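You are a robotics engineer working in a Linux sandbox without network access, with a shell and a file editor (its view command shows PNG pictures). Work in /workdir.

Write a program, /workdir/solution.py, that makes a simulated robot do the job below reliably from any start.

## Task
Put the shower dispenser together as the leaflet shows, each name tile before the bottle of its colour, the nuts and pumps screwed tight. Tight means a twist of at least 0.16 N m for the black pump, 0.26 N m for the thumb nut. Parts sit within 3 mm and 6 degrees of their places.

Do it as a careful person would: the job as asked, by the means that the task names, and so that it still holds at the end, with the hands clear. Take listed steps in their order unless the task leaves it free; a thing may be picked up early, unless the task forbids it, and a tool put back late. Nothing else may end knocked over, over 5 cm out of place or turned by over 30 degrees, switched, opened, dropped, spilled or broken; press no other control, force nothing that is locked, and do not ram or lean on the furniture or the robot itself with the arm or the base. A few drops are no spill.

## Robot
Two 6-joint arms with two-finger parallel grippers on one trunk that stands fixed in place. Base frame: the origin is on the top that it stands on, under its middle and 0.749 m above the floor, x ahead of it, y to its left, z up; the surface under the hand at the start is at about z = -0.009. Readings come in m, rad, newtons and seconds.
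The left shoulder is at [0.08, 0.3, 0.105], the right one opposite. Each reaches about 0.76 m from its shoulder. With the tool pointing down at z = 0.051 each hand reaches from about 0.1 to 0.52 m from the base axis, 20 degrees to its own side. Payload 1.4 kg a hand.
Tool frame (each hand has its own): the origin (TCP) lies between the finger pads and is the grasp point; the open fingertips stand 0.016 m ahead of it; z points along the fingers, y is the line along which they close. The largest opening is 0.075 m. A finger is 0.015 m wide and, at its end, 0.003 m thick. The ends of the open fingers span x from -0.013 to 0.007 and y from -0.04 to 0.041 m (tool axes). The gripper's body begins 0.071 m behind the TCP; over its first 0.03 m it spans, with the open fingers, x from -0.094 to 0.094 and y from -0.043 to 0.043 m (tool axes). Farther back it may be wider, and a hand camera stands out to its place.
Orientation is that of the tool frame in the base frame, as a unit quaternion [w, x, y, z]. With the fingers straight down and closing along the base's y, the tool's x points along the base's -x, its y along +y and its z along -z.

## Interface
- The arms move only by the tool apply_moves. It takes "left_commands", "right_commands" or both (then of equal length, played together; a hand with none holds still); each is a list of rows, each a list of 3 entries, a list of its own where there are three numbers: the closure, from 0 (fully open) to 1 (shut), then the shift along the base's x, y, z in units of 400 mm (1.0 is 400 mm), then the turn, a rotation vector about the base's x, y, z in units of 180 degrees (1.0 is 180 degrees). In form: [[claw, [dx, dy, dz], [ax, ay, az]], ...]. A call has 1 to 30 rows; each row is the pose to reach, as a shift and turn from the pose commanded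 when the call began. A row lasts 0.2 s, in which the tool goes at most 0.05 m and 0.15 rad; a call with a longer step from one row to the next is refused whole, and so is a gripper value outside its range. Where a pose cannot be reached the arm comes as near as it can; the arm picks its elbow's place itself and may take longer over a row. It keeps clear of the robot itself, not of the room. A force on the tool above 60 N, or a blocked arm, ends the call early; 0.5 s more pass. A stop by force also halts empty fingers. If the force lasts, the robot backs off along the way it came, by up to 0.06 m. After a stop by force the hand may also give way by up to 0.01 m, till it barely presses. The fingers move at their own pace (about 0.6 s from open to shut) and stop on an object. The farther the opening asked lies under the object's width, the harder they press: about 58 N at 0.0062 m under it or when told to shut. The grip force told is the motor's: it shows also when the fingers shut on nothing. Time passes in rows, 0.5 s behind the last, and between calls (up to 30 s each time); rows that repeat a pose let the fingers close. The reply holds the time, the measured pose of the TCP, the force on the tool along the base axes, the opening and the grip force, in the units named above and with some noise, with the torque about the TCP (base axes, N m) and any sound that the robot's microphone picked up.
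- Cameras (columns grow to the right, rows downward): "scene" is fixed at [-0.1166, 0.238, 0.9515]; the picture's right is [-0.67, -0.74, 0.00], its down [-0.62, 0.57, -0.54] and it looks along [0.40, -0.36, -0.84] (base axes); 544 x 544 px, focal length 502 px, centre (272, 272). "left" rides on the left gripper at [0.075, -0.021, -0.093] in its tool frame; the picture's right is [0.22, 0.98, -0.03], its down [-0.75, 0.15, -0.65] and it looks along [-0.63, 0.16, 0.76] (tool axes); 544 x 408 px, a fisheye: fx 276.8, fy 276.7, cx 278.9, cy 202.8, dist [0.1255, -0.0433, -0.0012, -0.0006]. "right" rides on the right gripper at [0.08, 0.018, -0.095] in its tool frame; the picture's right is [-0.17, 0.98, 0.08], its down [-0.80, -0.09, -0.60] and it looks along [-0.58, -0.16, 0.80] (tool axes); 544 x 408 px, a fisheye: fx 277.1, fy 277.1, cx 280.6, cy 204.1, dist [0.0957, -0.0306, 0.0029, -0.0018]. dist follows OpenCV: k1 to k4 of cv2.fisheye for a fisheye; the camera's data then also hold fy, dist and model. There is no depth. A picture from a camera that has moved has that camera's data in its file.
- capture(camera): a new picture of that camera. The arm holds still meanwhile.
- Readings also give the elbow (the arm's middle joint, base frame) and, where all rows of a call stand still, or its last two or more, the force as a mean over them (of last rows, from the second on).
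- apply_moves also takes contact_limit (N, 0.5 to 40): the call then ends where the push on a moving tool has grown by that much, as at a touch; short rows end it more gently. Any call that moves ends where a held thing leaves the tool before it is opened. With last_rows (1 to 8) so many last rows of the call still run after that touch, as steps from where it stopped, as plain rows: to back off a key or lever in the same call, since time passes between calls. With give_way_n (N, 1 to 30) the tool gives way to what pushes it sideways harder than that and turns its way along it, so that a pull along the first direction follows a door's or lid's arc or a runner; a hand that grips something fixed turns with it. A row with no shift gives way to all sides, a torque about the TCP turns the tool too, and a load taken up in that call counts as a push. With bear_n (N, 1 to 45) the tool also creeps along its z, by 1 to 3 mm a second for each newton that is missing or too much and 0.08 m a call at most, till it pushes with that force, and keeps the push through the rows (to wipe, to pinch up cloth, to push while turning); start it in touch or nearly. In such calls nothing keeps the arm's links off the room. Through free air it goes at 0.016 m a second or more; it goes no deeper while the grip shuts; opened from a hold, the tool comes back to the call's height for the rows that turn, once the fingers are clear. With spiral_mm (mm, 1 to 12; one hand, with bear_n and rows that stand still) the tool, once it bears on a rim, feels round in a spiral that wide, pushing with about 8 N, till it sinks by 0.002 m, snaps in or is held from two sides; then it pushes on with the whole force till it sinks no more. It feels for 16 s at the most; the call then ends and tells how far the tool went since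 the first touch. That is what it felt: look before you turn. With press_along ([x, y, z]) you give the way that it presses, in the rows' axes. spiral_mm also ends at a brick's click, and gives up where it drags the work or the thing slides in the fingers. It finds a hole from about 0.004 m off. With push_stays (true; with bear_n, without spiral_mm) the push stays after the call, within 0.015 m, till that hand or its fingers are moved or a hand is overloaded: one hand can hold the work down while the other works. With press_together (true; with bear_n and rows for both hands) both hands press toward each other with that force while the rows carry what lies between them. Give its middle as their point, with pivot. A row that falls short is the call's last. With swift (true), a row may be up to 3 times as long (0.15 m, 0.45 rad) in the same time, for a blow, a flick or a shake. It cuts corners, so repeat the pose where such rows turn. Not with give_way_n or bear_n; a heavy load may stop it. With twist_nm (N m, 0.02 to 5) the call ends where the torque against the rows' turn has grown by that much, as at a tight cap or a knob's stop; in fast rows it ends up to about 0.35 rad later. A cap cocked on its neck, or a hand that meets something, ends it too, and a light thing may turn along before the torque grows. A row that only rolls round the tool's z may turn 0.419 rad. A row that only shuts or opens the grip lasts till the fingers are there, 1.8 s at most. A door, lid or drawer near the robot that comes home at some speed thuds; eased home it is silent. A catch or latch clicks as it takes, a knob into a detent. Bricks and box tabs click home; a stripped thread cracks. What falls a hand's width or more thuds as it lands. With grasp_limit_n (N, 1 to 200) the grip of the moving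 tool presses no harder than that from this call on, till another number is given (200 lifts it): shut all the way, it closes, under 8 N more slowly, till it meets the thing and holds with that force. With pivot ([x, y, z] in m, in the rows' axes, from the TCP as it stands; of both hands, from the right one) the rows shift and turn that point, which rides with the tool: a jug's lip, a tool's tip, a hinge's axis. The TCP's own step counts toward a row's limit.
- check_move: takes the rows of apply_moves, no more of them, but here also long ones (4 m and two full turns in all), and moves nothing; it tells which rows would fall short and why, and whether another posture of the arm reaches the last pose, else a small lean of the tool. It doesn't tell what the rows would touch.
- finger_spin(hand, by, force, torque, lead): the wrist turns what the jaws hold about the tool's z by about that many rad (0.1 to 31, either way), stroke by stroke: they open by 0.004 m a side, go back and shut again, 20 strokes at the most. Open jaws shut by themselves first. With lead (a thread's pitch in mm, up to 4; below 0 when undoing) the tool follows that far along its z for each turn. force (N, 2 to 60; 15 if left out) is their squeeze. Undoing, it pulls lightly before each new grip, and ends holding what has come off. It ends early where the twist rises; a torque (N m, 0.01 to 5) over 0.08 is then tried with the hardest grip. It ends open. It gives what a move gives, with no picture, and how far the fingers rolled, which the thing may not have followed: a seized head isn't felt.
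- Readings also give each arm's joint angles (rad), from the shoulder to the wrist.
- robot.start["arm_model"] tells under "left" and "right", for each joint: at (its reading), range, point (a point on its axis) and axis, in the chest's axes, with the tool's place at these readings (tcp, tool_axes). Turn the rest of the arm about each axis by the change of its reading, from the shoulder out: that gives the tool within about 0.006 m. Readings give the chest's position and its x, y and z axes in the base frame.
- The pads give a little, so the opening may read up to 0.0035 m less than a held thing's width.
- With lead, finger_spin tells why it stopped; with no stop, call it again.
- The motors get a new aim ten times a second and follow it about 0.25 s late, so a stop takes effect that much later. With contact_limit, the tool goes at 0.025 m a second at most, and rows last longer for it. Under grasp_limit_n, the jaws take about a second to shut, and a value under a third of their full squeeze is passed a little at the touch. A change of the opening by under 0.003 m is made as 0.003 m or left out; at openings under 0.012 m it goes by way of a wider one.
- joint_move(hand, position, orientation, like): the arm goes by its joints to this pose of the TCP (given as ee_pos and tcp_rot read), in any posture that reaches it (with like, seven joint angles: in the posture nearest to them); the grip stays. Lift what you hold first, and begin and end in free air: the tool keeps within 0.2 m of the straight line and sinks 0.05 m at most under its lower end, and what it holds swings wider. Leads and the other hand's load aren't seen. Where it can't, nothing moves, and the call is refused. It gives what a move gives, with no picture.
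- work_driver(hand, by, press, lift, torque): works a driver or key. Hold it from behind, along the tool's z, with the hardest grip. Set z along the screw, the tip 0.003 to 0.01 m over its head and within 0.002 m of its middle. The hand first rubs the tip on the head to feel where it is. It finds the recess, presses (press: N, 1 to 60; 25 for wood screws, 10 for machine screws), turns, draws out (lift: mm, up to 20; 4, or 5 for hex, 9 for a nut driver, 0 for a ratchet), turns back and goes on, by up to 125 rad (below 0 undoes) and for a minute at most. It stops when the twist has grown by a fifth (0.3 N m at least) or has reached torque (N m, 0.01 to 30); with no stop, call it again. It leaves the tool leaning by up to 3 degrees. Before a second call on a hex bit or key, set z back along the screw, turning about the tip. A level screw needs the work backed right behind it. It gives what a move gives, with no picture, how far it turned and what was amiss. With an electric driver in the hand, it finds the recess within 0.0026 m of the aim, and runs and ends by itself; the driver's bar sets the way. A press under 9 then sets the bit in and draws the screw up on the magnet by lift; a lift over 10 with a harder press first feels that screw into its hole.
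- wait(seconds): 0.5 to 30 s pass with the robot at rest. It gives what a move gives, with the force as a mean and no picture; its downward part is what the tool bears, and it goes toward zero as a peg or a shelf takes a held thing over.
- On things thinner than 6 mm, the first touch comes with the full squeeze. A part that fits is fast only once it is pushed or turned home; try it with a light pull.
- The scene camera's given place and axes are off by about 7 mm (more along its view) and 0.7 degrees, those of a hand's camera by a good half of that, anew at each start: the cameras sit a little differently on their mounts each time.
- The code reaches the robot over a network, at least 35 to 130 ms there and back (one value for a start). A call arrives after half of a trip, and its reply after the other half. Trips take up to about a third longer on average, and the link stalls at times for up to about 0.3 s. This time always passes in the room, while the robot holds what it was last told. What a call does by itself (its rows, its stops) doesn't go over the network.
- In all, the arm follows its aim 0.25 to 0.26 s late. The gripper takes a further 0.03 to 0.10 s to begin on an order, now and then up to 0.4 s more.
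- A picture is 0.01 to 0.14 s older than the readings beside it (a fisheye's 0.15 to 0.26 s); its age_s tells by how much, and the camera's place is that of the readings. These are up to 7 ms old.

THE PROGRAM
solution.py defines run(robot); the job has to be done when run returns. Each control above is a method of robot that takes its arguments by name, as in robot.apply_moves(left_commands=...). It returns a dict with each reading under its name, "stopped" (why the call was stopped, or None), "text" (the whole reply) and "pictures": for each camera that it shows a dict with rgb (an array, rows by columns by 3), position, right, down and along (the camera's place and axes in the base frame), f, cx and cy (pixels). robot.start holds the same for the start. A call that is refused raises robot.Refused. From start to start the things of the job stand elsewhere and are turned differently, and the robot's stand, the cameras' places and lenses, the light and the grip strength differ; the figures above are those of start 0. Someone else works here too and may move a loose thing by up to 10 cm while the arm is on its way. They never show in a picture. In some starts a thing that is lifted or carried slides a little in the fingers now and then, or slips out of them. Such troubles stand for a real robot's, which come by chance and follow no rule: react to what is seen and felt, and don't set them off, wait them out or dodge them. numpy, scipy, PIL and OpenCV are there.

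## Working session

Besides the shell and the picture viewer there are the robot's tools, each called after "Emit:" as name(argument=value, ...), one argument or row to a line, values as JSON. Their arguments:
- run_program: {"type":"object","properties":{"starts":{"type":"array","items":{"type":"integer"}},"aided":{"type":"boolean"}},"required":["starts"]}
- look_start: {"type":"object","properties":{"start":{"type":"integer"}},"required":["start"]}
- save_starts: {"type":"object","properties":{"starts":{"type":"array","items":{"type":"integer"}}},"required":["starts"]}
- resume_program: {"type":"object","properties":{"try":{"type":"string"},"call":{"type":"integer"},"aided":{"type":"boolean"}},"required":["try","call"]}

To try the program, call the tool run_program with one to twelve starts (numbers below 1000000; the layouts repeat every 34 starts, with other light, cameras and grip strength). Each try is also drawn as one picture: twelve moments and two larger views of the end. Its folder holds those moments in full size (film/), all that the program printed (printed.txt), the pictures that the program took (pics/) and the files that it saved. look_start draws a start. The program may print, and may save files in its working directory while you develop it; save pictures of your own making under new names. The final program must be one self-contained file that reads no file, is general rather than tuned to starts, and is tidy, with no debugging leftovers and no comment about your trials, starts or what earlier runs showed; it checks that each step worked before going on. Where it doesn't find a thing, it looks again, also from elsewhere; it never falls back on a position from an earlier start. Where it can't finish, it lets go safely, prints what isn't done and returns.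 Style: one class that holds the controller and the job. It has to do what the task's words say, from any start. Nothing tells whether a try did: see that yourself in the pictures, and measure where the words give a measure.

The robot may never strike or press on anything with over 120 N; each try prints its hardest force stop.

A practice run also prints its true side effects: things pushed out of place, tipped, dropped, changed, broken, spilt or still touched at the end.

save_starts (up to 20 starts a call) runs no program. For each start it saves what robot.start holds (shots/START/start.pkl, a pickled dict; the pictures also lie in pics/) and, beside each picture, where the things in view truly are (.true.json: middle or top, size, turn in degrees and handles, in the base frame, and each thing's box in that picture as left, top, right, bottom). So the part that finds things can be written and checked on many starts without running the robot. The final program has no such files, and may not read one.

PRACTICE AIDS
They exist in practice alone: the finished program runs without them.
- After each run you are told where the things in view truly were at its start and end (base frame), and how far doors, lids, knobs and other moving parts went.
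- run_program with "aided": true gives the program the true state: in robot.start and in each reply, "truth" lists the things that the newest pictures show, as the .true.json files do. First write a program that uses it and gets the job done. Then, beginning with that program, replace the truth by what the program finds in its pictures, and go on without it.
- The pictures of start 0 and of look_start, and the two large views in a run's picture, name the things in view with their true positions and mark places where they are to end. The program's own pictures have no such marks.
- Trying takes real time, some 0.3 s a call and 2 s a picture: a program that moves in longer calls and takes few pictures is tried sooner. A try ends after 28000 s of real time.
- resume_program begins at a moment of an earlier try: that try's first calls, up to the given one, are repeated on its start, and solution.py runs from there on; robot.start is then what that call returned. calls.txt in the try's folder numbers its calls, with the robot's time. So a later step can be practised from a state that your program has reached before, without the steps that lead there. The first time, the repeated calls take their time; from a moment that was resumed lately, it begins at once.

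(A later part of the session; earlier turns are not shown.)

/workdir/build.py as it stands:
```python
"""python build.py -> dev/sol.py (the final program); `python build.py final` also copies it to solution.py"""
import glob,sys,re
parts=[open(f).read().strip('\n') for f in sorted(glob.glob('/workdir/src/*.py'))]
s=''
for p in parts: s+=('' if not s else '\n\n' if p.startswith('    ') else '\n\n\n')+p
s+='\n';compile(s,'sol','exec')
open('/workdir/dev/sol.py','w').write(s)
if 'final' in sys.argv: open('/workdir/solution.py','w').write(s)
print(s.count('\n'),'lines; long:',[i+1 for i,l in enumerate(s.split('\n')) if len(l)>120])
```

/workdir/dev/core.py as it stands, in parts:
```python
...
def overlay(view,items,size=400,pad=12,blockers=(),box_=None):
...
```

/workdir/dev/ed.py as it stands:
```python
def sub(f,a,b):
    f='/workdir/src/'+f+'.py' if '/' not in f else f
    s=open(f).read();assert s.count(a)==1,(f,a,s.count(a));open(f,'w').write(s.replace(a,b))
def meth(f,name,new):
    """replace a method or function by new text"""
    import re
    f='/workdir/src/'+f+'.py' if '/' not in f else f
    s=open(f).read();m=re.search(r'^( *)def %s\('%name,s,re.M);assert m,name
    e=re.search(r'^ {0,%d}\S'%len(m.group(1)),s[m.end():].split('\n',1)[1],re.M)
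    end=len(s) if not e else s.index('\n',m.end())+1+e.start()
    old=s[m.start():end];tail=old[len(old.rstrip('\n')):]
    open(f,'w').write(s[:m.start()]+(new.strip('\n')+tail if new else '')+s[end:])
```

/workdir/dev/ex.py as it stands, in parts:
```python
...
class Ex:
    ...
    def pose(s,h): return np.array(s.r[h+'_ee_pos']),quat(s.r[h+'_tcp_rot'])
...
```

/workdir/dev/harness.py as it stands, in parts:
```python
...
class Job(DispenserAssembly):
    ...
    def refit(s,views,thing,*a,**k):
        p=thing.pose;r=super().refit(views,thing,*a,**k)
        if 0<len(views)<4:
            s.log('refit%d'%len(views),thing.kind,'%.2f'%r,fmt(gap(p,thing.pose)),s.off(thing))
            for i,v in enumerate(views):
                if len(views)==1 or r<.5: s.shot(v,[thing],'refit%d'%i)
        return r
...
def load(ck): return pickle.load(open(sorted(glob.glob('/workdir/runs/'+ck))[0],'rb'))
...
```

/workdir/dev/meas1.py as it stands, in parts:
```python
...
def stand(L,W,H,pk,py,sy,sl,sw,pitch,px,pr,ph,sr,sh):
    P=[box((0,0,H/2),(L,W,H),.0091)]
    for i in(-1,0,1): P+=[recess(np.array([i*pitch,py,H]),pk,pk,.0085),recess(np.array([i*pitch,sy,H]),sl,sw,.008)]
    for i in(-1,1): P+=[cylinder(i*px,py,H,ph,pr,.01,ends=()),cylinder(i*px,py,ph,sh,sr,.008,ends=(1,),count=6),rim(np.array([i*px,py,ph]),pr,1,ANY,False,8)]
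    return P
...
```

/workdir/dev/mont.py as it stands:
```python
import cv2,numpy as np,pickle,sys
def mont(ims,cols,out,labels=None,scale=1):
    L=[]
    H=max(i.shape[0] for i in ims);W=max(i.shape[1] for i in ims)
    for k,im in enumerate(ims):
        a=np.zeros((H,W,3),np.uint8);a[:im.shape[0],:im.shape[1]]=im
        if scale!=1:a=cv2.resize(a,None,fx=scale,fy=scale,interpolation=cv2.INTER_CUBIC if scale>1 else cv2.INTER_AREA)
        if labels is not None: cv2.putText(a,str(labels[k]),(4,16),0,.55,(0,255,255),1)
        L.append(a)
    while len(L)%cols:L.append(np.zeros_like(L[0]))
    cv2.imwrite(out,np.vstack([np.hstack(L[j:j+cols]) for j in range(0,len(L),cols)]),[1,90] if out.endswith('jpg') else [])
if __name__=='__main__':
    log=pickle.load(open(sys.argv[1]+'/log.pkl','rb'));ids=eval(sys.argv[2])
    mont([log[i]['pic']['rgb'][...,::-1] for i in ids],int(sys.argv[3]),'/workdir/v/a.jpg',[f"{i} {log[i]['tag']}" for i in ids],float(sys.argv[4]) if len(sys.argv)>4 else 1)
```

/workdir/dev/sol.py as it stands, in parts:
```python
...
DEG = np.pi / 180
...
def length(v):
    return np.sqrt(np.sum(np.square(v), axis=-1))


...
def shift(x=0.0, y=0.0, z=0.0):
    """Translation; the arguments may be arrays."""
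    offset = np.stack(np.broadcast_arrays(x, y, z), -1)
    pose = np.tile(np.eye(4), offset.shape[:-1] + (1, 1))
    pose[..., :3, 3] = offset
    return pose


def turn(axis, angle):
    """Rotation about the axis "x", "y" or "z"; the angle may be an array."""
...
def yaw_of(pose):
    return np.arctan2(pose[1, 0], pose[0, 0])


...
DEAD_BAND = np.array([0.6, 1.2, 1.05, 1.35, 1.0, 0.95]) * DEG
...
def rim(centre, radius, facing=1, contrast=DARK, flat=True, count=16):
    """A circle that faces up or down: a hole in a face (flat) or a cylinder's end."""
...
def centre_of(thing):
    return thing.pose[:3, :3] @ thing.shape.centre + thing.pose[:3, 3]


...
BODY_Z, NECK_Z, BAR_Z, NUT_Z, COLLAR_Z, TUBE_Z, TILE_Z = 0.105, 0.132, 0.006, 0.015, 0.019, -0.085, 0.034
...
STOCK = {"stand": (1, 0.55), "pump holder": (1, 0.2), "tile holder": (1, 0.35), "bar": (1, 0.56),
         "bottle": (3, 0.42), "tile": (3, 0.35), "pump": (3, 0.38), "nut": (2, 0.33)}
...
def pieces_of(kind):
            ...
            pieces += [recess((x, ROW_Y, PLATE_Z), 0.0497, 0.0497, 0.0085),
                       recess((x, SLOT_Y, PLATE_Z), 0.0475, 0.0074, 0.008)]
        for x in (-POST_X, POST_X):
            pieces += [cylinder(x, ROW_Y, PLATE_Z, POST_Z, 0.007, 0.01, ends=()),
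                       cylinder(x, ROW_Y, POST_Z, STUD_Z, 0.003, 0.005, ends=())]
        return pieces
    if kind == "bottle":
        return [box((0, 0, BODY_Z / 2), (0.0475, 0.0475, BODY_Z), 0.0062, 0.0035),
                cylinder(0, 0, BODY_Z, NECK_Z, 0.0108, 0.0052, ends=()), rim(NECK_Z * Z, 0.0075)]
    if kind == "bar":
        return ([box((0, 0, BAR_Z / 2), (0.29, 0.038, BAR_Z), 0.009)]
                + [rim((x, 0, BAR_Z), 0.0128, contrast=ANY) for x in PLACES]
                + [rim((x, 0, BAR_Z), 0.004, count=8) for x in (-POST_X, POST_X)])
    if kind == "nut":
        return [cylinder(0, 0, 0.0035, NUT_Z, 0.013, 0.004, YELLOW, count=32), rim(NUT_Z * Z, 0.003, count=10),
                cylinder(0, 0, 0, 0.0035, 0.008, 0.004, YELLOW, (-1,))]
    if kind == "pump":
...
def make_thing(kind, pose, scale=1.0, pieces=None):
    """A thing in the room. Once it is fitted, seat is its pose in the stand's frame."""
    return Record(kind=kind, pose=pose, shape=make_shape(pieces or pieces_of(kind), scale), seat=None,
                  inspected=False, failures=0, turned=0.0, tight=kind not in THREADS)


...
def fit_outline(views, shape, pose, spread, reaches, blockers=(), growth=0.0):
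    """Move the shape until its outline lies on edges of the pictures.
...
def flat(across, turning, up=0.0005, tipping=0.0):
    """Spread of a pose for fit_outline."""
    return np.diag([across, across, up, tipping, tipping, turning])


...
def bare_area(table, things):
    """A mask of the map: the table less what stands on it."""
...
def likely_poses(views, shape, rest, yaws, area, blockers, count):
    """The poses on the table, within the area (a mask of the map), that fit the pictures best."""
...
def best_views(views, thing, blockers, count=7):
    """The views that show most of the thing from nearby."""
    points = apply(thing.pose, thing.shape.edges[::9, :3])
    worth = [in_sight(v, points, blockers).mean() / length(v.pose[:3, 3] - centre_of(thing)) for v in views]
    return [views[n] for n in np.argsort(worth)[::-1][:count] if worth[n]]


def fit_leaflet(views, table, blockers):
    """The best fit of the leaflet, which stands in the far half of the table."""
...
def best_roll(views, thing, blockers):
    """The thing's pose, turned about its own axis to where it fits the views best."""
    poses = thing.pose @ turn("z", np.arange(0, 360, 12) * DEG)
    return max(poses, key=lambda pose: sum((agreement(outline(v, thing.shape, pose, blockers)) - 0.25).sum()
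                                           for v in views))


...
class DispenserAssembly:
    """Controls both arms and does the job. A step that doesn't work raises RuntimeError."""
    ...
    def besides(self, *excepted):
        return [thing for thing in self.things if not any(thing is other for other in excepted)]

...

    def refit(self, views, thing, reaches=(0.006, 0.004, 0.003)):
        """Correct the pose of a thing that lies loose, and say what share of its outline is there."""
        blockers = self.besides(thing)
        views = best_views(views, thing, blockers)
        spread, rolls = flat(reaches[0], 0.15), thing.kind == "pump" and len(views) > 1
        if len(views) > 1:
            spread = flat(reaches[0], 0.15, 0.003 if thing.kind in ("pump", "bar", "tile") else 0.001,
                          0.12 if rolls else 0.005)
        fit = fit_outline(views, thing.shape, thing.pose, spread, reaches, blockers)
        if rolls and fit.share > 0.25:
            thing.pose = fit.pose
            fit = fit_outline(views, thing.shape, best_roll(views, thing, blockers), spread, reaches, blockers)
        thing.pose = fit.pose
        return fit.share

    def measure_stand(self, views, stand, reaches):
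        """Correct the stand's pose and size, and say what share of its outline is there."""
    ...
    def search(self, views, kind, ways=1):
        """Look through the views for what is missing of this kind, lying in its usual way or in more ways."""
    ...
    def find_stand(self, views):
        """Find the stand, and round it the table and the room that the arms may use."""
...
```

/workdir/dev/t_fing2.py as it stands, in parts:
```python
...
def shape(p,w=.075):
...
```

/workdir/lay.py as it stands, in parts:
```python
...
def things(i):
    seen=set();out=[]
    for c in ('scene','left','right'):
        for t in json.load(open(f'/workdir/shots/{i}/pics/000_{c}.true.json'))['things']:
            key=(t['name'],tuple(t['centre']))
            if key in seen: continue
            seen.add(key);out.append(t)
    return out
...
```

```bash
cd /workdir && cat solution.py; cat dev/core.py; cat dev/t_map2.py
```

```text
import sys
sys.path.insert(0,'/workdir/dev')
from harness import *
def run(robot):
    j=DispenserAssembly(robot);rng=np.random.default_rng(int(abs(robot.start['left_ee_pos'][0])*1e4));D=[]
    j.things=robot_fixtures(j.arms)
    def rows(arm,qs):
        o=tool_pose(arm.stated_base,arm.command)
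        return [[arm.closure,(s[:3]/.4).tolist(),(s[3:]/np.pi).tolist()] for s in (gap(o,p) for p in tool_pose(arm.stated_base,np.array(qs)))]
    def both(f,**kw):
        Q=[f(a) for a in j.arms];j.read(robot.apply_moves(**{a.name+'_commands':rows(a,q) for a,q in zip(j.arms,Q) if q is not None},**kw))
        for a,q in zip(j.arms,Q):
            if q is not None: a.command=a.reading if j.reply['stopped'] else q[-1]
    def goto(qs):
        P=[np.linspace(a.command,q,max(len(subdivide([b.command,r],.04)) for b,r in zip(j.arms,qs))+1)[1:] for a,q in zip(j.arms,qs)]
        for i in range(0,len(P[0]),30): both(lambda a:P[a is j.arms[1]][i:i+30])
    sg=np.array([1,1,-1,1,1,1])
    def dither(amps=np.linspace(1.6,.7,8),rep=2):
        both(lambda a:[a.command+sg*DEAD_BAND*x*(-1)**i for i,x in enumerate(amps) for _ in range(rep)]+[a.command]);return [(a.reading-a.command)/DEG for a in j.arms]
    for a in j.arms:
        set_trim(a,0*TRIM_MEAN+np.r_[np.zeros(10),1e-9,np.zeros(14)]);a.closure=.5
    j.things=robot_fixtures(j.arms)
    goto([np.r_[a.command[0],0,1.3,1.45,a.command[4:]] for a in j.arms]);goto([PARKED]*2)
    # self collision map
    for rep in range(12):
        arm=j.arms[rep%2];oth=j.other(arm)
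        qo=PARKED if rep<6 else np.array([-oth.side*rng.uniform(.3,.9),rng.uniform(-.3,.3),rng.uniform(1.1,1.4),rng.uniform(.3,1),rng.uniform(-.8,.8),rng.uniform(-1.5,1.5)])
        goto([PARKED if a is arm else qo for a in j.arms]);n=0
        while n<28:
            q=rng.uniform(JOINT_LOW+.1,JOINT_HIGH-.1,(300,6));T=tool_pose(arm.base,q)
            q=q[(T[:,2,2]<.1)&(T[:,2,3]>0)&(T[:,2,3]<.35)&(T[:,0,3]>-.1)&(j.room(arm,q)>0)]
            if not len(q): continue
            c=j.clearances(arm,q,j.things);cc=c[:,:-1].min(1) if rep<6 else c[:,-2]
            for g in q[(cc<0)&(cc>-.02)&(c[:,-1]>-.01)][:3]:
                path=subdivide([PARKED,np.r_[g[0]*.5,0,1.3,1,g[4:]*.5],g,g+.1*(g-np.r_[g[0]*.5,0,1.3,1,g[4:]*.5])],.004)
                path=path[np.logical_and.accumulate(j.room(arm,path)>0)]
                k=np.flatnonzero(j.clearances(arm,path,j.things)[:,:-1].min(1)<0)
                if not len(k) or k[0]<60: continue
                k=k[0];idx=np.r_[np.linspace(0,k-36,10)[1:].astype(int),np.arange(k-32,k+9,2)];idx=idx[idx<len(path)]
                try: r=robot.check_move(**{arm.name+'_commands':rows(arm,path[idx])});D.append(('map',arm.name,path[idx],oth.reading,r['text']))
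                except robot.Refused as e: print(e)
                n+=1
    print(D[0][-1]);print(D[1][-1])
    goto([PARKED]*2)
    A=np.array([-.2,.1,1.25,1.3,0,0]);B=np.array([0,-.5,2.3,0.1,.2,.1]);C=np.array([0,.3,1.2,.6,-.3,.4]);mir=np.array([-1,1,1,1,-1,-1])
    L=j.arms[0];only=lambda qs:(lambda a:qs if a is L else None)
    goto([A,A*mir]);print('base',dither()[0]);print('base',dither()[0])
    for k in range(2):
        both(only([A+[0,0,0,x,0,0] for x in(.1,.2,.3,.35)]));print(j.reply['text'].split('\n')[0][:200]);goto([A,A*mir]);print('desync',dither()[0])
        t=j.reply['clock'];want=L.reading
        try:
            r=robot.joint_move(hand='left',position=j.reply['left_ee_pos'],orientation=j.reply['left_tcp_rot']);j.read(r);L.command=want;print('jm',r['clock']-t,(L.reading-want)/DEG,r['text'][:150])
        except robot.Refused as e: print(e)
        goto([A,A*mir]);print('after jm',dither()[0])
    for k in range(2):
        both(only([A+[0,0,0,0,0,x] for x in np.arange(1,8)*.11]),twist_nm=.02);print(j.reply['stopped']);goto([A,A*mir]);print('after twist',dither())
    for k in range(2):
        both(only([A+[0,-x,0,0,0,0] for x in np.arange(1,6)*.005]),contact_limit=.5);print(j.reply['stopped']);goto([A,A*mir]);print('after touch',dither())
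    for a in j.arms:
        want=a.reading;j.read(robot.joint_move(hand=a.name,position=j.reply[a.name+'_ee_pos'],orientation=j.reply[a.name+'_tcp_rot']));a.command=want
    for name,q in zip('ABC',(A,B,C)):
        goto([q,q*mir])
        for k in range(4):
            for tag,amps in(('B1',np.linspace(1.6,.7,8)),('B2',np.linspace(1.35,.8,14))):
                both(lambda a:[(q if a is L else q*mir)+rng.uniform(-1,1,6)*DEG]);D.append((tag,name,dither(amps)))
        for k in range(90):
            rep=1+(k>=60);s={a.name:a.reading for a in j.arms}
            amp={a.name:np.where(rng.random(6)<.5+np.clip(((q if a is L else q*mir)-a.reading)*10,-.4,.4),1,-1)*rng.uniform(.9,2.3 if rep==1 else 1.7,6)*(rng.random(6)<.55) for a in j.arms}
            both(lambda a:[s[a.name]+amp[a.name]*DEAD_BAND]*rep+[s[a.name]])
            for a in j.arms: D.append(('pulse',name,a.name,rep,amp[a.name],(a.reading-s[a.name])/DEG,s[a.name]))
    pickle.dump(D,open('d.pkl','wb'))
import os
os.environ.setdefault('OPENBLAS_NUM_THREADS','1')
import glob,pickle,sys,time,json
sys.path.insert(0,'/workdir/dev')
from sol import *
import sol
from mont import mont
cv2.setNumThreads(1)
np.set_printoptions(precision=3,suppress=True,linewidth=170)
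def gam(im,g=.7): return (255*(im/255.)**g).astype(np.uint8)
def overlay(view,items,size=400,pad=12,blockers=(),box_=None):
    tr=[outline(view,s,p,blockers) for s,p in items]
    P=np.vstack([t.pixels for t in tr]+[np.zeros((0,2))])
    if box_ is not None: lo,hi=np.array(box_[0],float),np.array(box_[1],float)
    elif len(P)<2: lo,hi=np.zeros(2),np.array([544.,408])
    else: lo,hi=P.min(0)-pad,P.max(0)+pad
    k=size/max(hi-lo);c=(lo+hi)/2
    M=np.array([[k,0,size/2-k*c[0]],[0,k,size/2-k*c[1]]])
    im=gam(cv2.warpAffine(np.ascontiguousarray(view.rgb[...,::-1]),M,(size,size),flags=cv2.INTER_CUBIC))
    for t in tr:
        for p,a in zip(t.pixels,agreement(t)): cv2.circle(im,tuple(np.round((k*p+M[:,2])*4).astype(int)),5,(0,int(255*a),int(255*(1-a))),-1,cv2.LINE_AA,2)
    return im
KEY={'stand':'stand','pump holder':'pump holder','tile holder':'tile holder','bar':'locking','bottle':'bottle','tile':'name tile','pump':'black pump','nut':'nut'}
def report(j,T,V=None):
    o=[]
    for k in STOCK:
        TT=[t for t in T if KEY[k] in t['name']];s=k+':'
        for th in j.all_of(k):
            if not TT: s+=' ?';continue
            t=min(TT,key=lambda t:length(centre_of(th)[:2]-t['centre'][:2]));s+=' %.0f'%(1e3*length(centre_of(th)[:2]-t['centre'][:2]))
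            if V: s+='(%.2f)'%j.refit(V,th)
            if k in('bottle','tile') and not j.missing(k) and ('teal','cream','orange')[sum(x.redness<th.redness for x in j.all_of(k))] not in t['name']: s+='COLOUR!'
        o.append(s+' MISSING'*j.missing(k))
    return ' '.join(o)
from harness import *
import collections
j,n,T=load('029_start5/ck_*stock*')
for a in j.arms: set_trim(a,0*TRIM_MEAN);a.opening=.0375
R=pickle.load(open('map.pkl','rb'))
nf=len(finger_balls(.03))
lab=['finger']*nf+['plate']*12+['motor']*3+['stalk']*3+['cam']+['upper']*3+['elbow']*2+['fore']*3+['knuck','wrist','foot0','foot1','sh']
def B(arm,q):
    h,l=j.balls(arm,q[None]);p=linkage(arm.base,q)[0];return np.r_[h[0],l[0],[np.r_[p[0]-.06*Z,.05],np.r_[p[0]-.02*Z,.05],np.r_[p[1],.042]]]
G=collections.defaultdict(list)
for why,k,sh,c,q,nm,qo,path in R:
    arm=j.arms[nm=='right']
    if 'other arm' in why and k>9:
        a,b=B(arm,q),B(j.other(arm),qo);d=length(a[:,None,:3]-b[:,:3])-a[:,3:]-b[:,3];i,m=np.unravel_index(d.argmin(),d.shape);G['O',lab[i],lab[m]].append(d.min()+sh*.7)
    if 'body' in why and k>9 and c[:2].min()>.01:
        a=B(arm,q);b=a[-13:][[0,1,2,3,10,11,12]];lb=np.array(lab[-13:])[[0,1,2,3,10,11,12]];idx=np.r_[0:len(a)-13,len(a)-4];a=a[idx];d=length(a[:,None,:3]-b[:,:3])-a[:,3:]-b[:,3];i,m=np.unravel_index(d.argmin(),d.shape);G['B',lab[idx[i]],str(lb[m])].append(d.min()+sh*.7)
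for k,v in sorted(G.items()): print(k,len(v),np.percentile(np.array(v)*1e3,[0,20,50,80,100]).round())
```

```bash
cd /workdir/dev && cat > t_pulse.py <<'E'
from core import *
D=[d for f in sorted(glob.glob('/workdir/runs/030*/d.pkl')) for d in [(f[-12:-6],)+x for x in pickle.load(open(f,'rb'))]]
for tag in('B1','B2'):
    for nm in 'ABC':
        R=np.array([r for d in D if d[1]==tag and d[2]==nm for r in d[3]]);print(tag,nm,'mean',R.mean(0),'sd',R.std(0))
        # within run & arm
        W=[]
        for run in set(d[0] for d in D):
            A=np.array([d[3] for d in D if d[0]==run and d[1]==tag and d[2]==nm]);W.append(A.std(0,ddof=1))
        print('    within',np.sqrt((np.array(W)**2).mean((0,1))))
P=[d for d in D if d[1]=='pulse']
for rep in(1,2):
  print('rep',rep)
  for jn in range(6):
    for sg in(1,-1):
        a=np.array([(d[5][jn]*sg,d[6][jn]*sg) for d in P if d[4]==rep and d[5][jn]*sg>0])
        bins=np.arange(.9,2.31,.2) if rep==1 else np.arange(.9,1.71,.115)
        print(jn,sg,' '.join('%5.2f±%.2f'%(a[m,1].mean(),a[m,1].std()) for lo,hi in zip(bins,bins[1:]) for m in [(a[:,0]>=lo)&(a[:,0]<hi)]))
  a=np.array([np.where(d[5]==0,d[6],np.nan) for d in P if d[4]==rep]);print('idle',np.nanmean(a,0),np.nanstd(a,0))
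E
python t_pulse.py
```

```text
B1 A mean [ 0.077  0.203  0.22   0.044  0.095 -0.047] sd [0.095 0.139 0.24  0.164 0.105 0.108]
    within [0.081 0.08  0.188 0.12  0.065 0.079]
B1 B mean [ 0.113  0.069  0.292 -0.005  0.179 -0.078] sd [0.147 0.126 0.18  0.18  0.196 0.092]
    within [0.089 0.096 0.094 0.133 0.126 0.07 ]
B1 C mean [ 0.086  0.229  0.424 -0.082  0.126 -0.058] sd [0.103 0.175 0.352 0.243 0.143 0.119]
    within [0.066 0.135 0.266 0.153 0.113 0.092]
B2 A mean [ 0.046  0.222  0.244  0.031  0.038 -0.089] sd [0.089 0.161 0.207 0.163 0.099 0.138]
    within [0.086 0.124 0.156 0.105 0.079 0.085]
B2 B mean [ 0.125  0.062  0.26   0.004  0.161 -0.069] sd [0.146 0.079 0.143 0.131 0.164 0.07 ]
    within [0.102 0.082 0.147 0.097 0.119 0.064]
B2 C mean [ 0.08   0.245  0.453 -0.081  0.09  -0.074] sd [0.089 0.222 0.305 0.206 0.13  0.085]
    within [0.066 0.203 0.172 0.125 0.086 0.081]
rep 1
0 1  0.02±0.08  0.05±0.11  0.05±0.08  0.06±0.16  0.07±0.08  0.09±0.11  0.11±0.13
0 -1 -0.01±0.06  0.00±0.07 -0.00±0.08  0.04±0.07  0.01±0.08  0.03±0.07  0.06±0.11
1 1  0.02±0.04  0.06±0.12  0.22±0.17  0.23±0.24  0.37±0.34  0.38±0.36  0.56±0.36
1 -1  0.01±0.03  0.00±0.02  0.04±0.10  0.12±0.20  0.17±0.23  0.17±0.22  0.24±0.27
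2 1  0.02±0.07  0.09±0.12  0.14±0.21  0.18±0.23  0.31±0.31  0.37±0.28  0.49±0.28
2 -1  0.01±0.04  0.01±0.05  0.02±0.08  0.03±0.13  0.03±0.10  0.06±0.13  0.10±0.20
3 1  0.01±0.03  0.02±0.05  0.06±0.12  0.11±0.15  0.18±0.15  0.25±0.21  0.32±0.19
3 -1  0.01±0.04  0.03±0.07  0.06±0.10  0.09±0.11  0.21±0.17  0.25±0.20  0.35±0.23
4 1  0.02±0.08  0.03±0.06  0.07±0.09  0.07±0.08  0.12±0.09  0.20±0.15  0.18±0.14
4 -1  0.02±0.06  0.01±0.05  0.02±0.05  0.03±0.07  0.10±0.08  0.12±0.10  0.17±0.12
5 1  0.01±0.04  0.02±0.05  0.03±0.06  0.10±0.06  0.16±0.09  0.21±0.10  0.29±0.10
5 -1  0.02±0.06  0.01±0.05  0.05±0.06  0.11±0.09  0.18±0.11  0.25±0.12  0.33±0.09
idle [ 0.005  0.002  0.004 -0.     0.004  0.001] [0.069 0.027 0.029 0.025 0.048 0.033]
rep 2
0 1  0.03±0.10  0.06±0.09  0.06±0.10  0.13±0.20  0.15±0.14  0.15±0.13  0.12±0.11
0 -1  0.01±0.08 -0.00±0.09  0.02±0.08  0.02±0.07  0.04±0.08  0.04±0.09  0.10±0.14
1 1  0.10±0.14  0.39±0.35  0.26±0.28  0.32±0.28  0.48±0.33  0.66±0.44  0.64±0.36
1 -1  0.02±0.07  0.08±0.14  0.10±0.19  0.18±0.24  0.19±0.28  0.22±0.29  0.40±0.36
2 1  0.11±0.14  0.23±0.20  0.07±0.10  0.39±0.22  0.34±0.27  0.62±0.44  0.65±0.33
2 -1  0.01±0.06  0.02±0.06  0.09±0.25  0.02±0.05  0.10±0.21  0.09±0.14  0.26±0.36
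3 1  0.09±0.11  0.13±0.13  0.13±0.19  0.15±0.19  0.25±0.22  0.34±0.16  0.55±0.28
3 -1  0.06±0.13  0.08±0.13  0.13±0.15  0.24±0.21  0.35±0.19  0.41±0.25  0.42±0.22
4 1  0.04±0.08  0.04±0.05  0.05±0.06  0.09±0.11  0.13±0.11  0.25±0.16  0.24±0.16
4 -1  0.03±0.05  0.05±0.05  0.06±0.11  0.08±0.08  0.10±0.16  0.13±0.14  0.20±0.17
5 1  0.07±0.09  0.08±0.07  0.12±0.09  0.14±0.09  0.22±0.10  0.27±0.12  0.40±0.12
5 -1  0.03±0.07  0.09±0.09  0.11±0.10  0.21±0.10  0.24±0.07  0.30±0.10  0.43±0.15
idle [ 0.015  0.001  0.001  0.    -0.004 -0.002] [0.076 0.027 0.033 0.033 0.052 0.041]
```

```bash
cd /workdir/dev && cat > t_pulse2.py <<'E'
from core import *
from scipy.optimize import least_squares
D=[d for f in sorted(glob.glob('/workdir/runs/030*/d.pkl')) for d in [(f[-12:-6],)+x for x in pickle.load(open(f,'rb'))]]
P=[d for d in D if d[1]=='pulse']
keys=sorted(set((d[0],d[3]) for d in P))
for jn in range(6):
    A=np.array([(keys.index((d[0],d[3])),d[4],d[5][jn]*DEAD_BAND[jn]/DEG,d[6][jn],'ABC'.index(d[2])) for d in P if d[5][jn]])
    k=A[:,0].astype(int);r=A[:,1].astype(int)-1;sg=np.sign(A[:,2]);a=abs(A[:,2]);y=A[:,3]*sg;po=A[:,4].astype(int)
    def f(p):
        thr=(p[:6][k]-sg*p[6:12][k])*np.array([p[12],1])[r];z=a-thr
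        return p[13:15][r]*.5*(z+np.sqrt(z*z+.02))-y
    s=least_squares(lambda p:np.r_[f(p),.1*p[6:12]],np.r_[np.ones(6),np.zeros(6),1.3,.3,.5]);p=s.x;e=f(p);act=(e+y)>.1
    print(jn,'thr',p[:6].round(2),'bias',p[6:12].round(2),'x%.2f slope'%p[12],p[13:].round(2),'res %.2f'%e[act].std())
E
python t_pulse2.py; cd ..; grep -h "settle" runs/029_*/log.txt | awk '{print $4}' | sort -n | uniq -c; grep -h "END" runs/029_*/log.txt
```

```text
0 thr [0.68 0.82 0.68 0.7  0.85 0.69] bias [-0.04  0.17 -0.03  0.07  0.79  0.18] x1.27 slope [0.21 0.48] res 0.12
1 thr [1.09 1.23 1.05 0.91 1.21 1.26] bias [0.35 0.33 0.43 0.29 0.07 0.14] x1.23 slope [0.3  0.63] res 0.28
2 thr [1.26 1.15 1.17 1.26 1.08 1.32] bias [0.17 0.17 0.16 0.41 0.52 0.29] x1.37 slope [0.47 0.84] res 0.26
3 thr [1.1  1.63 1.61 1.29 1.53 1.21] bias [ 0.16  0.12  0.08 -0.11 -0.15 -0.06] x1.41 slope [0.35 0.59] res 0.17
4 thr [1.19 1.3  1.2  1.31 1.03 0.91] bias [-0.15  0.17  0.05 -0.06  0.3   0.05] x1.28 slope [0.27 0.49] res 0.11
5 thr [0.98 0.94 1.01 1.01 0.79 1.02] bias [-0.03  0.04 -0.06 -0.03 -0.05 -0.03] x1.36 slope [0.39 0.62] res 0.09
    108 0
      1 pump
    178 1
    103 2
     66 3
     34 4
     28 5
     14 6
     12 7
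     10 8
     10 9
     12 10
      3 11
    201 12
2669 t4445 END cpu 215 {'pump': np.int64(2), 'tile': 3}
1164 t2014 END cpu 114 {'pump': 3, 'tile': 3}
70 t134 END cpu 9 {'bottle': 3, 'bar': 1, 'nut': 2, 'pump': 3, 'tile': 3}
1015 t1907 END cpu 126 {'nut': 2, 'pump': 3, 'tile': 3}
673 t1406 END cpu 108 {'bottle': 3, 'bar': 1, 'nut': 2, 'pump': 3, 'tile': 3}
1484 t2404 END cpu 108 {'bar': 1, 'nut': 2, 'pump': 3, 'tile': 3}
752 t1434 END cpu 197 {'pump': np.int64(2), 'tile': 3}
391 t626 END cpu 60 {'bottle': 1, 'bar': 1, 'nut': 2, 'pump': 3, 'tile': 3}
287 t607 END cpu 81 {'nut': 2, 'pump': 3, 'tile': 3}
1600 t2722 END cpu 122 {'pump': np.int64(1), 'tile': 3}
1432 t2573 END cpu 125 {'pump': np.int64(1), 'tile': 3}
2076 t3257 END cpu 142 {'pump': np.int64(2), 'tile': 3}
```

```bash
cd /workdir && grep -h "   #" runs/029_*/log.txt | sed 's/^ *#[0-9]* //; s/[0-9.]\+/N/g' | cut -c1-260 | sort | uniq -c | sort -rn | head -30; grep -h "held " runs/029_*/log.txt | awk '{print substr($4,1,3)}' | sort | uniq -c; grep -rh "joints allow" runs/*/printed.txt runs/*/calls.txt 2>/dev/null | head -3 | cut -c1-400
```

```text
    135 apply_moves left hand out of reach, approached as far as the arm can: row N (row N: joint N at its end (N is at the shoulder); short by N m and N rad)
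     46 apply_moves left hand out of reach, approached as far as the arm can: row N (row N: joint N, N at its end (N is at the shoulder); short by N m and N rad)
     39 apply_moves left hand out of reach, approached as far as the arm can: row N (row N: the arm would meet the robot's body; short by N m and N rad)
     38 apply_moves stops so far: N, the hardest at N N
     37 apply_moves left hand out of reach, approached as far as the arm can: row N (row N: the arm would meet the other arm; short by N m and N rad)
     33 apply_moves right hand out of reach, approached as far as the arm can: row N (row N: joint N at its end (N is at the shoulder); short by N m and N rad)
     12 apply_moves right hand out of reach, approached as far as the arm can: row N (row N: joint N, N at its end (N is at the shoulder); short by N m and N rad)
     11 apply_moves right hand out of reach, approached as far as the arm can: row N (row N: joint N at its end (N is at the shoulder); short by N m and N rad) | stops so far: N, the hardest at N N
      9 apply_moves right hand out of reach, approached as far as the arm can: row N (row N: the arm would meet the robot's body; short by N m and N rad)
      9 apply_moves left hand out of reach, approached as far as the arm can: row N (row N: the arm is stretched; short by N m and N rad)
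      6 apply_moves right hand out of reach, approached as far as the arm can: row N (row N: the arm can't take that pose from this posture; short by N m and N rad) | stops so far: N, the hardest at N N
      4 apply_moves left hand out of reach, approached as far as the arm can: row N (row N: the arm can't take that pose from this posture; short by N m and N rad)
      3 apply_moves right hand out of reach, approached as far as the arm can: row N (row N: the arm would meet the other arm; short by N m and N rad)
      1 apply_moves the left forearm leant on something, up to N N
      1 apply_moves stops so far: N, the hardest at N N | stopped in row N (right hand): the force on the tool passed its limit at N N (the readings are from after the stop); the commanded pose is now the measured one
      1 apply_moves stopped in row N (right hand): the held thing left the tool; the commanded pose is now the measured one
      1 apply_moves stopped in row N (left hand): the held thing left the tool; the commanded pose is now the measured one
      1 apply_moves right hand out of reach, approached as far as the arm can: row N (row N: the arm is stretched; short by N m and N rad) | stops so far: N, the hardest at N N | stopped in row N (right hand): the force on the tool passed its limit at N N (the reading
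      5 0.2
      6 0.3
     32 0.4
     63 0.5
     81 0.6
     91 0.7
     10 0.8
      2 in
      2 pum
--- 1.26 ['stopped', 'text', 'clock', 'left_ee_pos', 'left_tcp_rot', 'left_contact_force', 'left_ft_torque', 'left_gripper_width', 'left_finger_force', 'left_joint angles', 'left_elbow', 'right_ee_pos', 'right_tcp_rot', 'right_contact_force', 'right_ft_torque', 'right_gripper_width', 'right_finger_force', 'right_joint angles', 'right_elbow', "left joints allow a turn about the tool's z of", "right
left joints allow a turn about the tool's z of: [2.094, -2.094]
right joints allow a turn about the tool's z of: [2.094, -2.094]
```

```bash
cd /workdir && cat runs/030_start1/printed.txt | cut -c1-330 | tail -32; cat dev/t_q.py; cat dev/t_plan2.py | head -60
```

```text
every row is in reach
left hand would fall short: row 28 (row 28: the arm would meet the robot's body; short by 0.003 m and 0.0 rad; no clear posture reaches the last pose from here; it does with the tool turned by [-0.087, -0.14, -0.209] rad about the base axes)
base [-0.057  0.344  0.286  0.     0.103  0.172]
base [-0.115  0.172  0.286 -0.057  0.103 -0.   ]
clock: 94.8
desync [-0.057 -0.401  3.953 -9.511  0.103 -0.   ]
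jm 0.9000000000000057 [0. 0. 0. 0. 0. 0.] clock: 101.0
left_ee_pos: [0.4274, 0.2255, 0.2422]
left_tcp_rot: [0.292, 0.096, 0.951, -0.03]
left_contact_force: [0.7, -0.1, 0.7]
left_ft_torque: [-0
after jm [ 0.172  0.172  0.286 -0.172 -0.012  0.115]
clock: 107.3
desync [-0.115 -0.802  4.354 -9.167 -0.184 -0.115]
jm 0.7999999999999972 [ 0.     0.     0.     0.     0.057 -0.057] clock: 113.5
left_ee_pos: [0.4245, 0.2258, 0.242]
left_tcp_rot: [0.289, 0.095, 0.952, -0.029]
left_contact_force: [-0.1, 0.3, 0.4]
left_ft_torque: [0.
after jm [-0.115  0.057  0.458  0.115 -0.012 -0.172]
None
after twist [array([ 0.172,  0.172,  0.   ,  0.344, -0.012, -0.   ]), array([ 0.057,  0.172,  0.172, -0.057,  0.126,  0.   ])]
None
after twist [array([ 0.057, -0.057,  0.172,  0.344,  0.103, -0.   ]), array([0.115, 0.172, 0.286, 0.   , 0.012, 0.   ])]
stopped in row 3 (left hand): the force on the tool changed by as much as was asked; the commanded pose now lies on the row's line, as far along as the tool got
after touch [array([-0.057, -0.401,  1.261, -1.261, -0.126, -0.115]), array([0.229, 0.286, 0.573, 0.   , 0.126, 0.115])]
stopped in row 2 (left hand): the force on the tool changed by as much as was asked; the commanded pose now lies on the row's line, as far along as the tool got
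after touch [array([ 0.057, -0.344,  1.203, -1.089,  0.218,  0.115]), array([ 0.057,  0.172,  1.261, -0.401,  0.126,  0.115])]
from harness import *
j,n,T=load('011_start1/ck_199*')
class R: n=0;clock=0;T={}
R.log=staticmethod(print)
j.robot=R
j.move=None
print(j.order if hasattr(j,'order') else None)
j.order=np.array([2,1,0])
for t in j.things:
    if t.kind in STOCK and t.kind!='stand': t.shape=make_thing(t.kind,None,j.scale).shape
    t.__dict__.update(inspected=False,failures=0,turned=0.,tight=t.kind not in THREADS,seat=None)
    if not hasattr(t,'redness'): t.redness=np.random.rand()
for a in j.arms: a.width=0
for k in SEATS:
    for p,s in j.choices(k):
        t=time.time();m=j.plan(p,s);print(k,'%.1f'%m.cost,m.arm.name,m.spot is not None,'%.1fs'%(time.time()-t))
from t_plan import *
GRIPS['tile'].leans=(45,-60,-45,-30,-15,0,15,25,30,35,55,65,80)
for n in map(int,sys.argv[1:]):
    j=world(n)
    for k,seats in(('bottle',[(x,ROW_Y,FLOOR_Z) for x in PLACES]),('bar',[(0,ROW_Y,POST_Z)]),('nut',[(x,ROW_Y,.12) for x in(-POST_X,POST_X)]),('pump',[(x,ROW_Y,.128) for x in PLACES]),('tile',[(x,SLOT_Y,.018) for x in PLACES])):
        for i,(part,seat) in enumerate(zip(j.all_of(k),seats)):
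            S=j.stand.pose@j.scaled(*seat)
            if k in('pump','tile') and i!=1:
                G,lk=grips_of(part,j.scale);nl=len(GRIPS[k].leans)
                print(n,k,S[:2,3],GRIPS[k].leans,'self',np.isfinite(lk).sum(1)[:nl])
                for a in j.arms:
                    tk=np.isfinite(j.access(a,part,part.pose@G,.025)+lk).sum(1)[:nl];lv=np.isfinite(j.access(a,part,S@G,GRIPS[k].rise*j.scale)).sum(1)[:nl];ik=(j.room(a,joint_angles(a.base,S@G))>0).sum(1)[:nl]
                    if tk.any() or ik.any():print('  ',a.name,'take',tk,'ik',ik,'leave',lv)
            part.pose=S@turn('z',-np.pi/2*(k=='pump'))
```

```bash
cd /workdir && cat dev/t_plan.py; cat dev/t_det.py; ls runs/029_start12 | head -50; cat dev/plot.py; du -sh runs/029* | head -3
```

```text
from core import *
sys.path.insert(0,'..');import lay
class R: pass
def world(n):
    r=R();r.start=pickle.load(open(f'/workdir/shots/{n}/start.pkl','rb'));j=DispenserAssembly(r);T=lay.things(n)
    for a in j.arms: a.q=PARKED.copy();a.tool=tool_pose(a.base,a.q)
    st=[t for t in T if 'stand' in t['name']][0];s=j.scale=st['size'][0]/.3;P=lambda t,z=0:shift(*t['centre'][:2],z)@turn('z',t['yaw']*DEG)
    j.stand=make_thing('stand',P(st),s);j.table=make_thing('table',P(st)@shift(0,.035));j.things=robot_fixtures(j.arms)+[j.stand,make_thing('walls',j.table.pose)]
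    L=[t for t in T if 'leaflet' in t['name']]
    if L: j.things.append(make_thing('leaflet',P(L[0],.007)@shift(0,-L[0]['size'][1]/2)@turn('x',LEAFLET_SLOPE),L[0]['size'][0]/.42))
    for k in('pump holder','tile holder','bar','bottle','tile','nut','pump'):
        for t in T:
            if KEY[k] not in t['name']: continue
            p=P(t,{'bar':.012*s,'tile':.006*s}.get(k,0))
            if k=='pump holder' and t['tilt']: p=p@shift(-.05*s)@rests_of(k,s)[1]
            th=make_thing(k,p,s)
            if k=='pump':
                for i in range(50):
                    th.pose=p@turn('z',j.random.uniform(0,6.3))@shift(-.02)@rests_of(k,s)[0]@turn('z',j.random.uniform(-2,2))
                    b=np.c_[apply(th.pose,th.shape.edges[:,:3]),th.shape.edges[:,12]][None]
                    if min(clearance(b,o)[0] for o in j.things)>0: break
            j.things.append(th)
    return j
if __name__=='__main__':
  for n in map(int,sys.argv[1:]):
    j=world(n);o='%2d'%n;t0=time.time()
    for k,seats in(('bottle',[(x,ROW_Y,FLOOR_Z) for x in PLACES]),('bar',[(0,ROW_Y,POST_Z+.005)]),('nut',[(x,ROW_Y,.126) for x in(-POST_X,POST_X)]),('pump',[(x,ROW_Y,.132) for x in PLACES]),('tile',[(x,SLOT_Y,.018) for x in PLACES])):
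        o+=' |'+k[:3]
        for part,seat in zip(j.all_of(k),seats):
            S=j.stand.pose@j.scaled(*seat);m=j.plan(part,S);o+=' %s%.0f%s/%.0f'%(m.arm.name[0],m.cost,'*'*(m.spot is not None),np.arcsin(m.grip[2,0])/DEG);part.pose=S@turn('z',-np.pi/2*(k=='pump'))
    print(o,'%.0fs'%(time.time()-t0))
from core import *
for n in sys.argv[1:]:
    V,T=pickle.load(open(f'../data/{n}.pkl','rb'));t0=time.time()
    j=DispenserAssembly.__new__(DispenserAssembly);j.arms=[V[0].arm,V[-1].arm];j.find_stand(V);j.scale=j.stand.shape.radius/make_thing('stand',None).shape.radius
    t1=time.time();f=fit_leaflet(V,j.table,j.things);L=make_thing('leaflet',f.pose,f.factor);c=colour_order(best_views(V,L,j.things),L,j.things);j.things.append(L);t2=time.time()
    for k in STOCK: j.search(V,k,1+(k=='pump holder'))
    print(n,'%.1f %.1f %.1f'%(t1-t0,t2-t1,time.time()-t2),'%.2f'%f.share,c,report(j,T,V))
    print('   red',[np.sort([redness_at(best_views(V,th,j.besides(th)),apply(th.pose,th.shape.centre+np.array([(-0.4, 0, 0.2), (0, 0, 0.25), (0.4, 0, 0.2)])*th.shape.high),j.besides(th)) for th in j.all_of(k)]).round(2).tolist() for k in('bottle','tile')])
calls.txt
ck_0115_stock.pkl
ck_0204_search.pkl
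ck_0227_search.pkl
ck_0306_mishap.pkl
ck_0489_mishap.pkl
ck_0672_mishap.pkl
ck_0673_end.pkl
film
film.png
log.txt
pics
printed.txt
solution.py
from core import *
def topview(j,k=700,poses=()):
    im=np.full((int(.85*k),int(1.6*k),3),255,np.uint8);P=lambda p:np.c_[(.8-p[:,1])*k,(.75-p[:,0])*k].astype(np.int32)
    col=dict(pump=(0,0,0),nut=(0,180,220),bottle=(150,150,0),tile=(200,0,200),robot=(160,160,160))
    for t in j.things:
        if t.kind=='walls':
            for c in corners_of(t): cv2.polylines(im,[cv2.convexHull(P(c))],True,(0,0,255),1)
            continue
        for c in corners_of(t): cv2.polylines(im,[cv2.convexHull(P(c))],True,getattr(t,'col',col.get(t.kind,(40,90,160))),1+(t.kind=='pump'))
    return im
218M	runs/029_start0
125M	runs/029_start1
14M	runs/029_start10
```

```bash
cd /workdir/dev && cat > t_b12.py <<'E'
from harness import *
j,n,T=load('029_start12/ck_0227_search*');V=j.extra
class R: n=0;clock=0;T={}
R.log=staticmethod(print);j.robot=R
print(len(V),j.scale)
for t in T.values(): print(t['name'],t['centre'],t['yaw'],t['tilt'])
for t in j.things: print(t.kind,centre_of(t))
t=[t for t in T.values() if 'cream bottle' in t['name']][0]
th=make_thing('bottle',shift(*t['centre'][:2])@turn('z',t['yaw']*DEG),j.scale)
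print(DispenserAssembly.refit(j,V,th),th.pose[:3,3])
area=bare_area(j.table,j.things)
for p in likely_poses(V,th.shape,shift(),(0,2*np.pi),area,j.things,8):
    g=make_thing('bottle',p,j.scale);print(p[:2,3],DispenserAssembly.refit(j,V,g))
mont([overlay(v,[(th.shape,th.pose)],330,30,j.things) for v in best_views(V,th,j.things,8)],4,'/workdir/v/a.jpg')
E
python t_b12.py; head -12 ../runs/029_start12/log.txt | cut -c1-250
```

```text
46 0.9857748443964137
pump holder [0.258, -0.339, 0.049] -113.0 0
orange bottle [0.353, 0.245, 0.065] -26.0 0
orange name tile [0.172, 0.268, 0.023] 92.0 0
cream bottle [0.335, 0.331, 0.065] 109.0 0
cream name tile [0.168, 0.416, 0.023] -86.0 0
teal bottle [0.446, 0.376, 0.065] -82.0 0
teal name tile [0.17, 0.342, 0.023] 92.0 0
locking bar [0.138, 0.051, 0.018] 89.0 0
black pump [0.159, -0.436, 0.012] -11.0 90
black pump [0.349, -0.285, 0.012] 143.0 90
black pump [0.226, -0.412, 0.019] -108.0 92
thumb nut [0.402, 0.021, 0.007] 40.0 0
thumb nut [0.029, -0.169, 0.007] 171.0 0
dispenser stand [0.3, -0.04, 0.064] -87.0 0
bar rest [0.133, 0.051, 0.007] -87.0 0
tile holder [0.17, 0.342, 0.008] -88.0 0
leaflet [0.569, -0.078, 0.134] -77.0 0
robot [-0.084  0.     0.5  ]
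robot [-0.078  0.     0.321]
robot [0.054 0.299 0.062]
robot [ 0.068 -0.299  0.062]
stand [ 0.289 -0.045  0.063]
walls [1.022 0.057 0.   ]
leaflet [ 0.582 -0.08   0.111]
pump holder [ 0.245 -0.343  0.049]
tile holder [0.162 0.338 0.009]
bar [0.128 0.047 0.017]
bottle [0.437 0.371 0.064]
bottle [0.343 0.241 0.065]
tile [0.162 0.338 0.024]
tile [0.163 0.264 0.023]
tile [0.159 0.411 0.022]
pump [ 0.336 -0.289  0.014]
pump [ 0.146 -0.437  0.012]
pump [ 0.214 -0.416  0.019]
nut [ 0.018 -0.172  0.007]
nut [0.392 0.016 0.006]
bar rest [0.128 0.048 0.006]
0.4068418497883074 [0.328 0.327 0.   ]
[ 0.212 -0.41 ] 0.2512892344276821
[0.03  0.566] 0.12296584691897933
[ 0.022 -0.374] 0.18138655301750264
[0.006 0.622] 0.1352532062002725
[-0.032 -0.634] 0.11559729860418384
[0.088 0.632] 0.1561775269832549
[ 0.274 -0.268] 0.3125369305109523
[ 0.136 -0.368] 0.13297794792796272
81 t171 SEARCH bottle 36 missing 3 -> 1
115 t264 SEARCH bottle 52 missing 1 -> 1
115 t264 STOCK s=0.986 cpu 48 [2 1 0] stand: 12 pump holder: 13 tile holder: 9 bar: 11 bottle: 11 11 MISSING tile: 9 10 10 pump: 13 13 13 nut: 12 12
122 t291 refit3 bottle 0.73 [0.0 0.8 -1.4 | 0.2 -0.2 -0.8] true off 11 tilt 0/0
128 t303 refit3 bottle 0.62 [0.1 0.9 -0.5 | 0.1 -0.3 0.5] true off 11 tilt 0/0
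204 t428 SEARCH bottle 36 missing 1 -> 1
227 t482 SEARCH bottle 46 missing 1 -> 1
267 t585 SEARCH bottle 62 missing 1 -> 1
306 t678 SEARCH bottle 78 missing 1 -> 1
306 t678 MISHAP bottle a bottle is nowhere to be seen @ advance locate
314 t693 stand4 0.79 n953 [-0.4 0.3 0.5 | -0.0 -0.0 0.0] z -0.3
390 t820 SEARCH bottle 36 missing 1 -> 1
```

View /workdir/v/a.jpg

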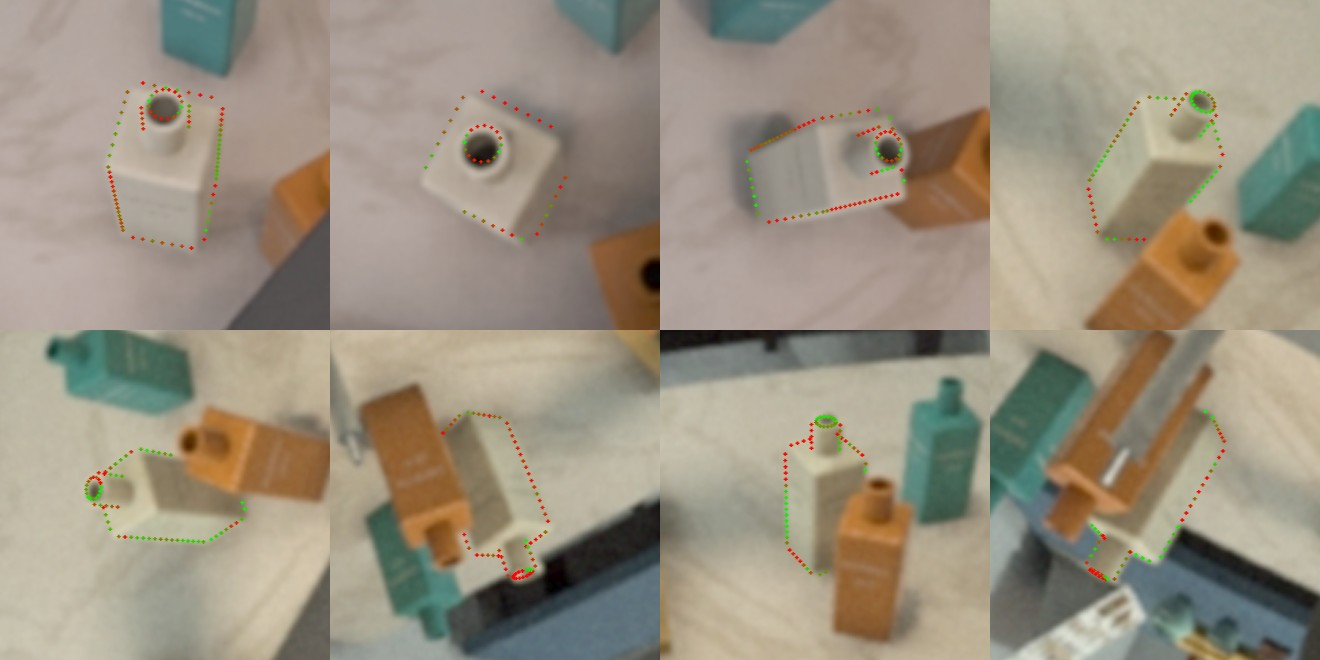

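```bash
cd /workdir/dev && python - <<'E'
from ed import *
sub('25_parts',"rim(NECK_Z * Z, 0.0075)]","rim(NECK_Z * Z, 0.0075, count=36)]")
meth('60_seeing','refit','''
    def refit(self, views, thing, reaches=(0.006, 0.004, 0.003)):
        """Correct the pose of a thing that lies loose, and say what share of its outline is there."""
        blockers = self.besides(thing)
        views = best_views(views, thing, blockers)
        spread = flat(reaches[0], 0.15)
        if len(views) > 1:
            spread = flat(reaches[0], 0.15, 0.003 if thing.kind in ("pump", "bar", "tile") else 0.001,
                          0.12 if thing.kind == "pump" else 0.005)
        fit = fit_outline(views, thing.shape, thing.pose, spread, reaches, blockers)
        if thing.kind in ("pump", "bottle") and len(views) > 1 and fit.share > 0.25:
            thing.pose = fit.pose
            fit = fit_outline(views, thing.shape, best_roll(views, thing, blockers), spread, reaches, blockers)
        thing.pose = fit.pose
        return fit.share
''')
E
cd .. && python build.py && cd dev && python t_b12.py | tail -9 && cat > t_det5.py <<'E'
from core import *
for n in sys.argv[1:]:
    V,T=pickle.load(open(f'../data/{n}.pkl','rb'));t0=time.time()
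    j=DispenserAssembly.__new__(DispenserAssembly);j.arms=[V[0].arm,V[-1].arm];j.find_stand(V);j.scale=j.stand.shape.radius/make_thing('stand',None).shape.radius
    f=fit_leaflet(V,j.table,j.things);L=make_thing('leaflet',f.pose,f.factor);j.things.append(L)
    for k in list(STOCK)[:4]: j.search(V,k,1+(k=='pump holder'))
    TT=[t for t in T if 'bottle' in t['name']];o='';t0=time.time()
    for p in likely_poses(V,make_thing('bottle',None,j.scale).shape,shift(),(0,2*np.pi),bare_area(j.table,j.things),j.things,10):
        g=make_thing('bottle',p,j.scale);s=j.refit(V,g);t=min(TT,key=lambda t:length(g.pose[:2,3]-t['centre'][:2]))
        o+=' %.2f'%s+('(%s %.0f)'%(t['name'][0],(yaw_of(g.pose)/DEG-t['yaw']+45)%90-45) if length(g.pose[:2,3]-t['centre'][:2])<.02 else '')
    print(n,o,'%.1f'%(time.time()-t0))
E
python t_det5.py 34 35 36 37 38 39 & python t_det5.py 40 41 42 43 44 45; wait
```

```text
1717 lines; long: []
0.6362991349023049 [0.325 0.326 0.   ]
[0.326 0.326] 0.6336917362121088
[0.04  0.466] 0.10070161161928547
[0.086 0.436] 0.10432186390682743
[-0.044  0.498] 0.06483211196134363
[ 0.17 -0.35] 0.15026749729334135
[0.166 0.018] 0.12608876666829744
[ 0.164 -0.33 ] 0.12937384416954517
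[0.06  0.624] 0.15118884239374225
40  0.82(o 1) 0.83(t 1) 0.67(c 1) 0.25 0.16 0.15 0.14 0.14 0.17 0.19 2.2
34  0.64(c -0) 0.82(t -0) 0.77(o 1) 0.13 0.13 0.19 0.14 0.11 0.19 0.14 2.2
35  0.80(t -0) 0.62(c 1) 0.85(o 0) 0.11 0.18 0.15 0.10 0.08 0.11 0.11 2.1
36  0.72(c 1) 0.84(o 1) 0.84(t 1) 0.20 0.10 0.11 0.12 0.17 0.13 0.11 2.2
37  0.80(o 0) 0.83(t -0) 0.60(c -0) 0.10 0.19 0.13 0.06 0.11 0.11 0.15 2.2
38  0.71(t 0) 0.65(c 1) 0.84(o -1) 0.12 0.19 0.13 0.14 0.15 0.15 0.14 2.2
39  0.74(c -1) 0.87(o 0) 0.84(t -0) 0.13 0.14 0.16 0.10 0.22 0.17 0.21 2.2Traceback (most recent call last):
  File "/workdir/dev/t_det5.py", line 3, in <module>
    V,T=pickle.load(open(f'../data/{n}.pkl','rb'));t0=time.time()
                    ~~~~^^^^^^^^^^^^^^^^^^^^^^^^^
FileNotFoundError: [Errno 2] No such file or directory: '../data/41.pkl'
```

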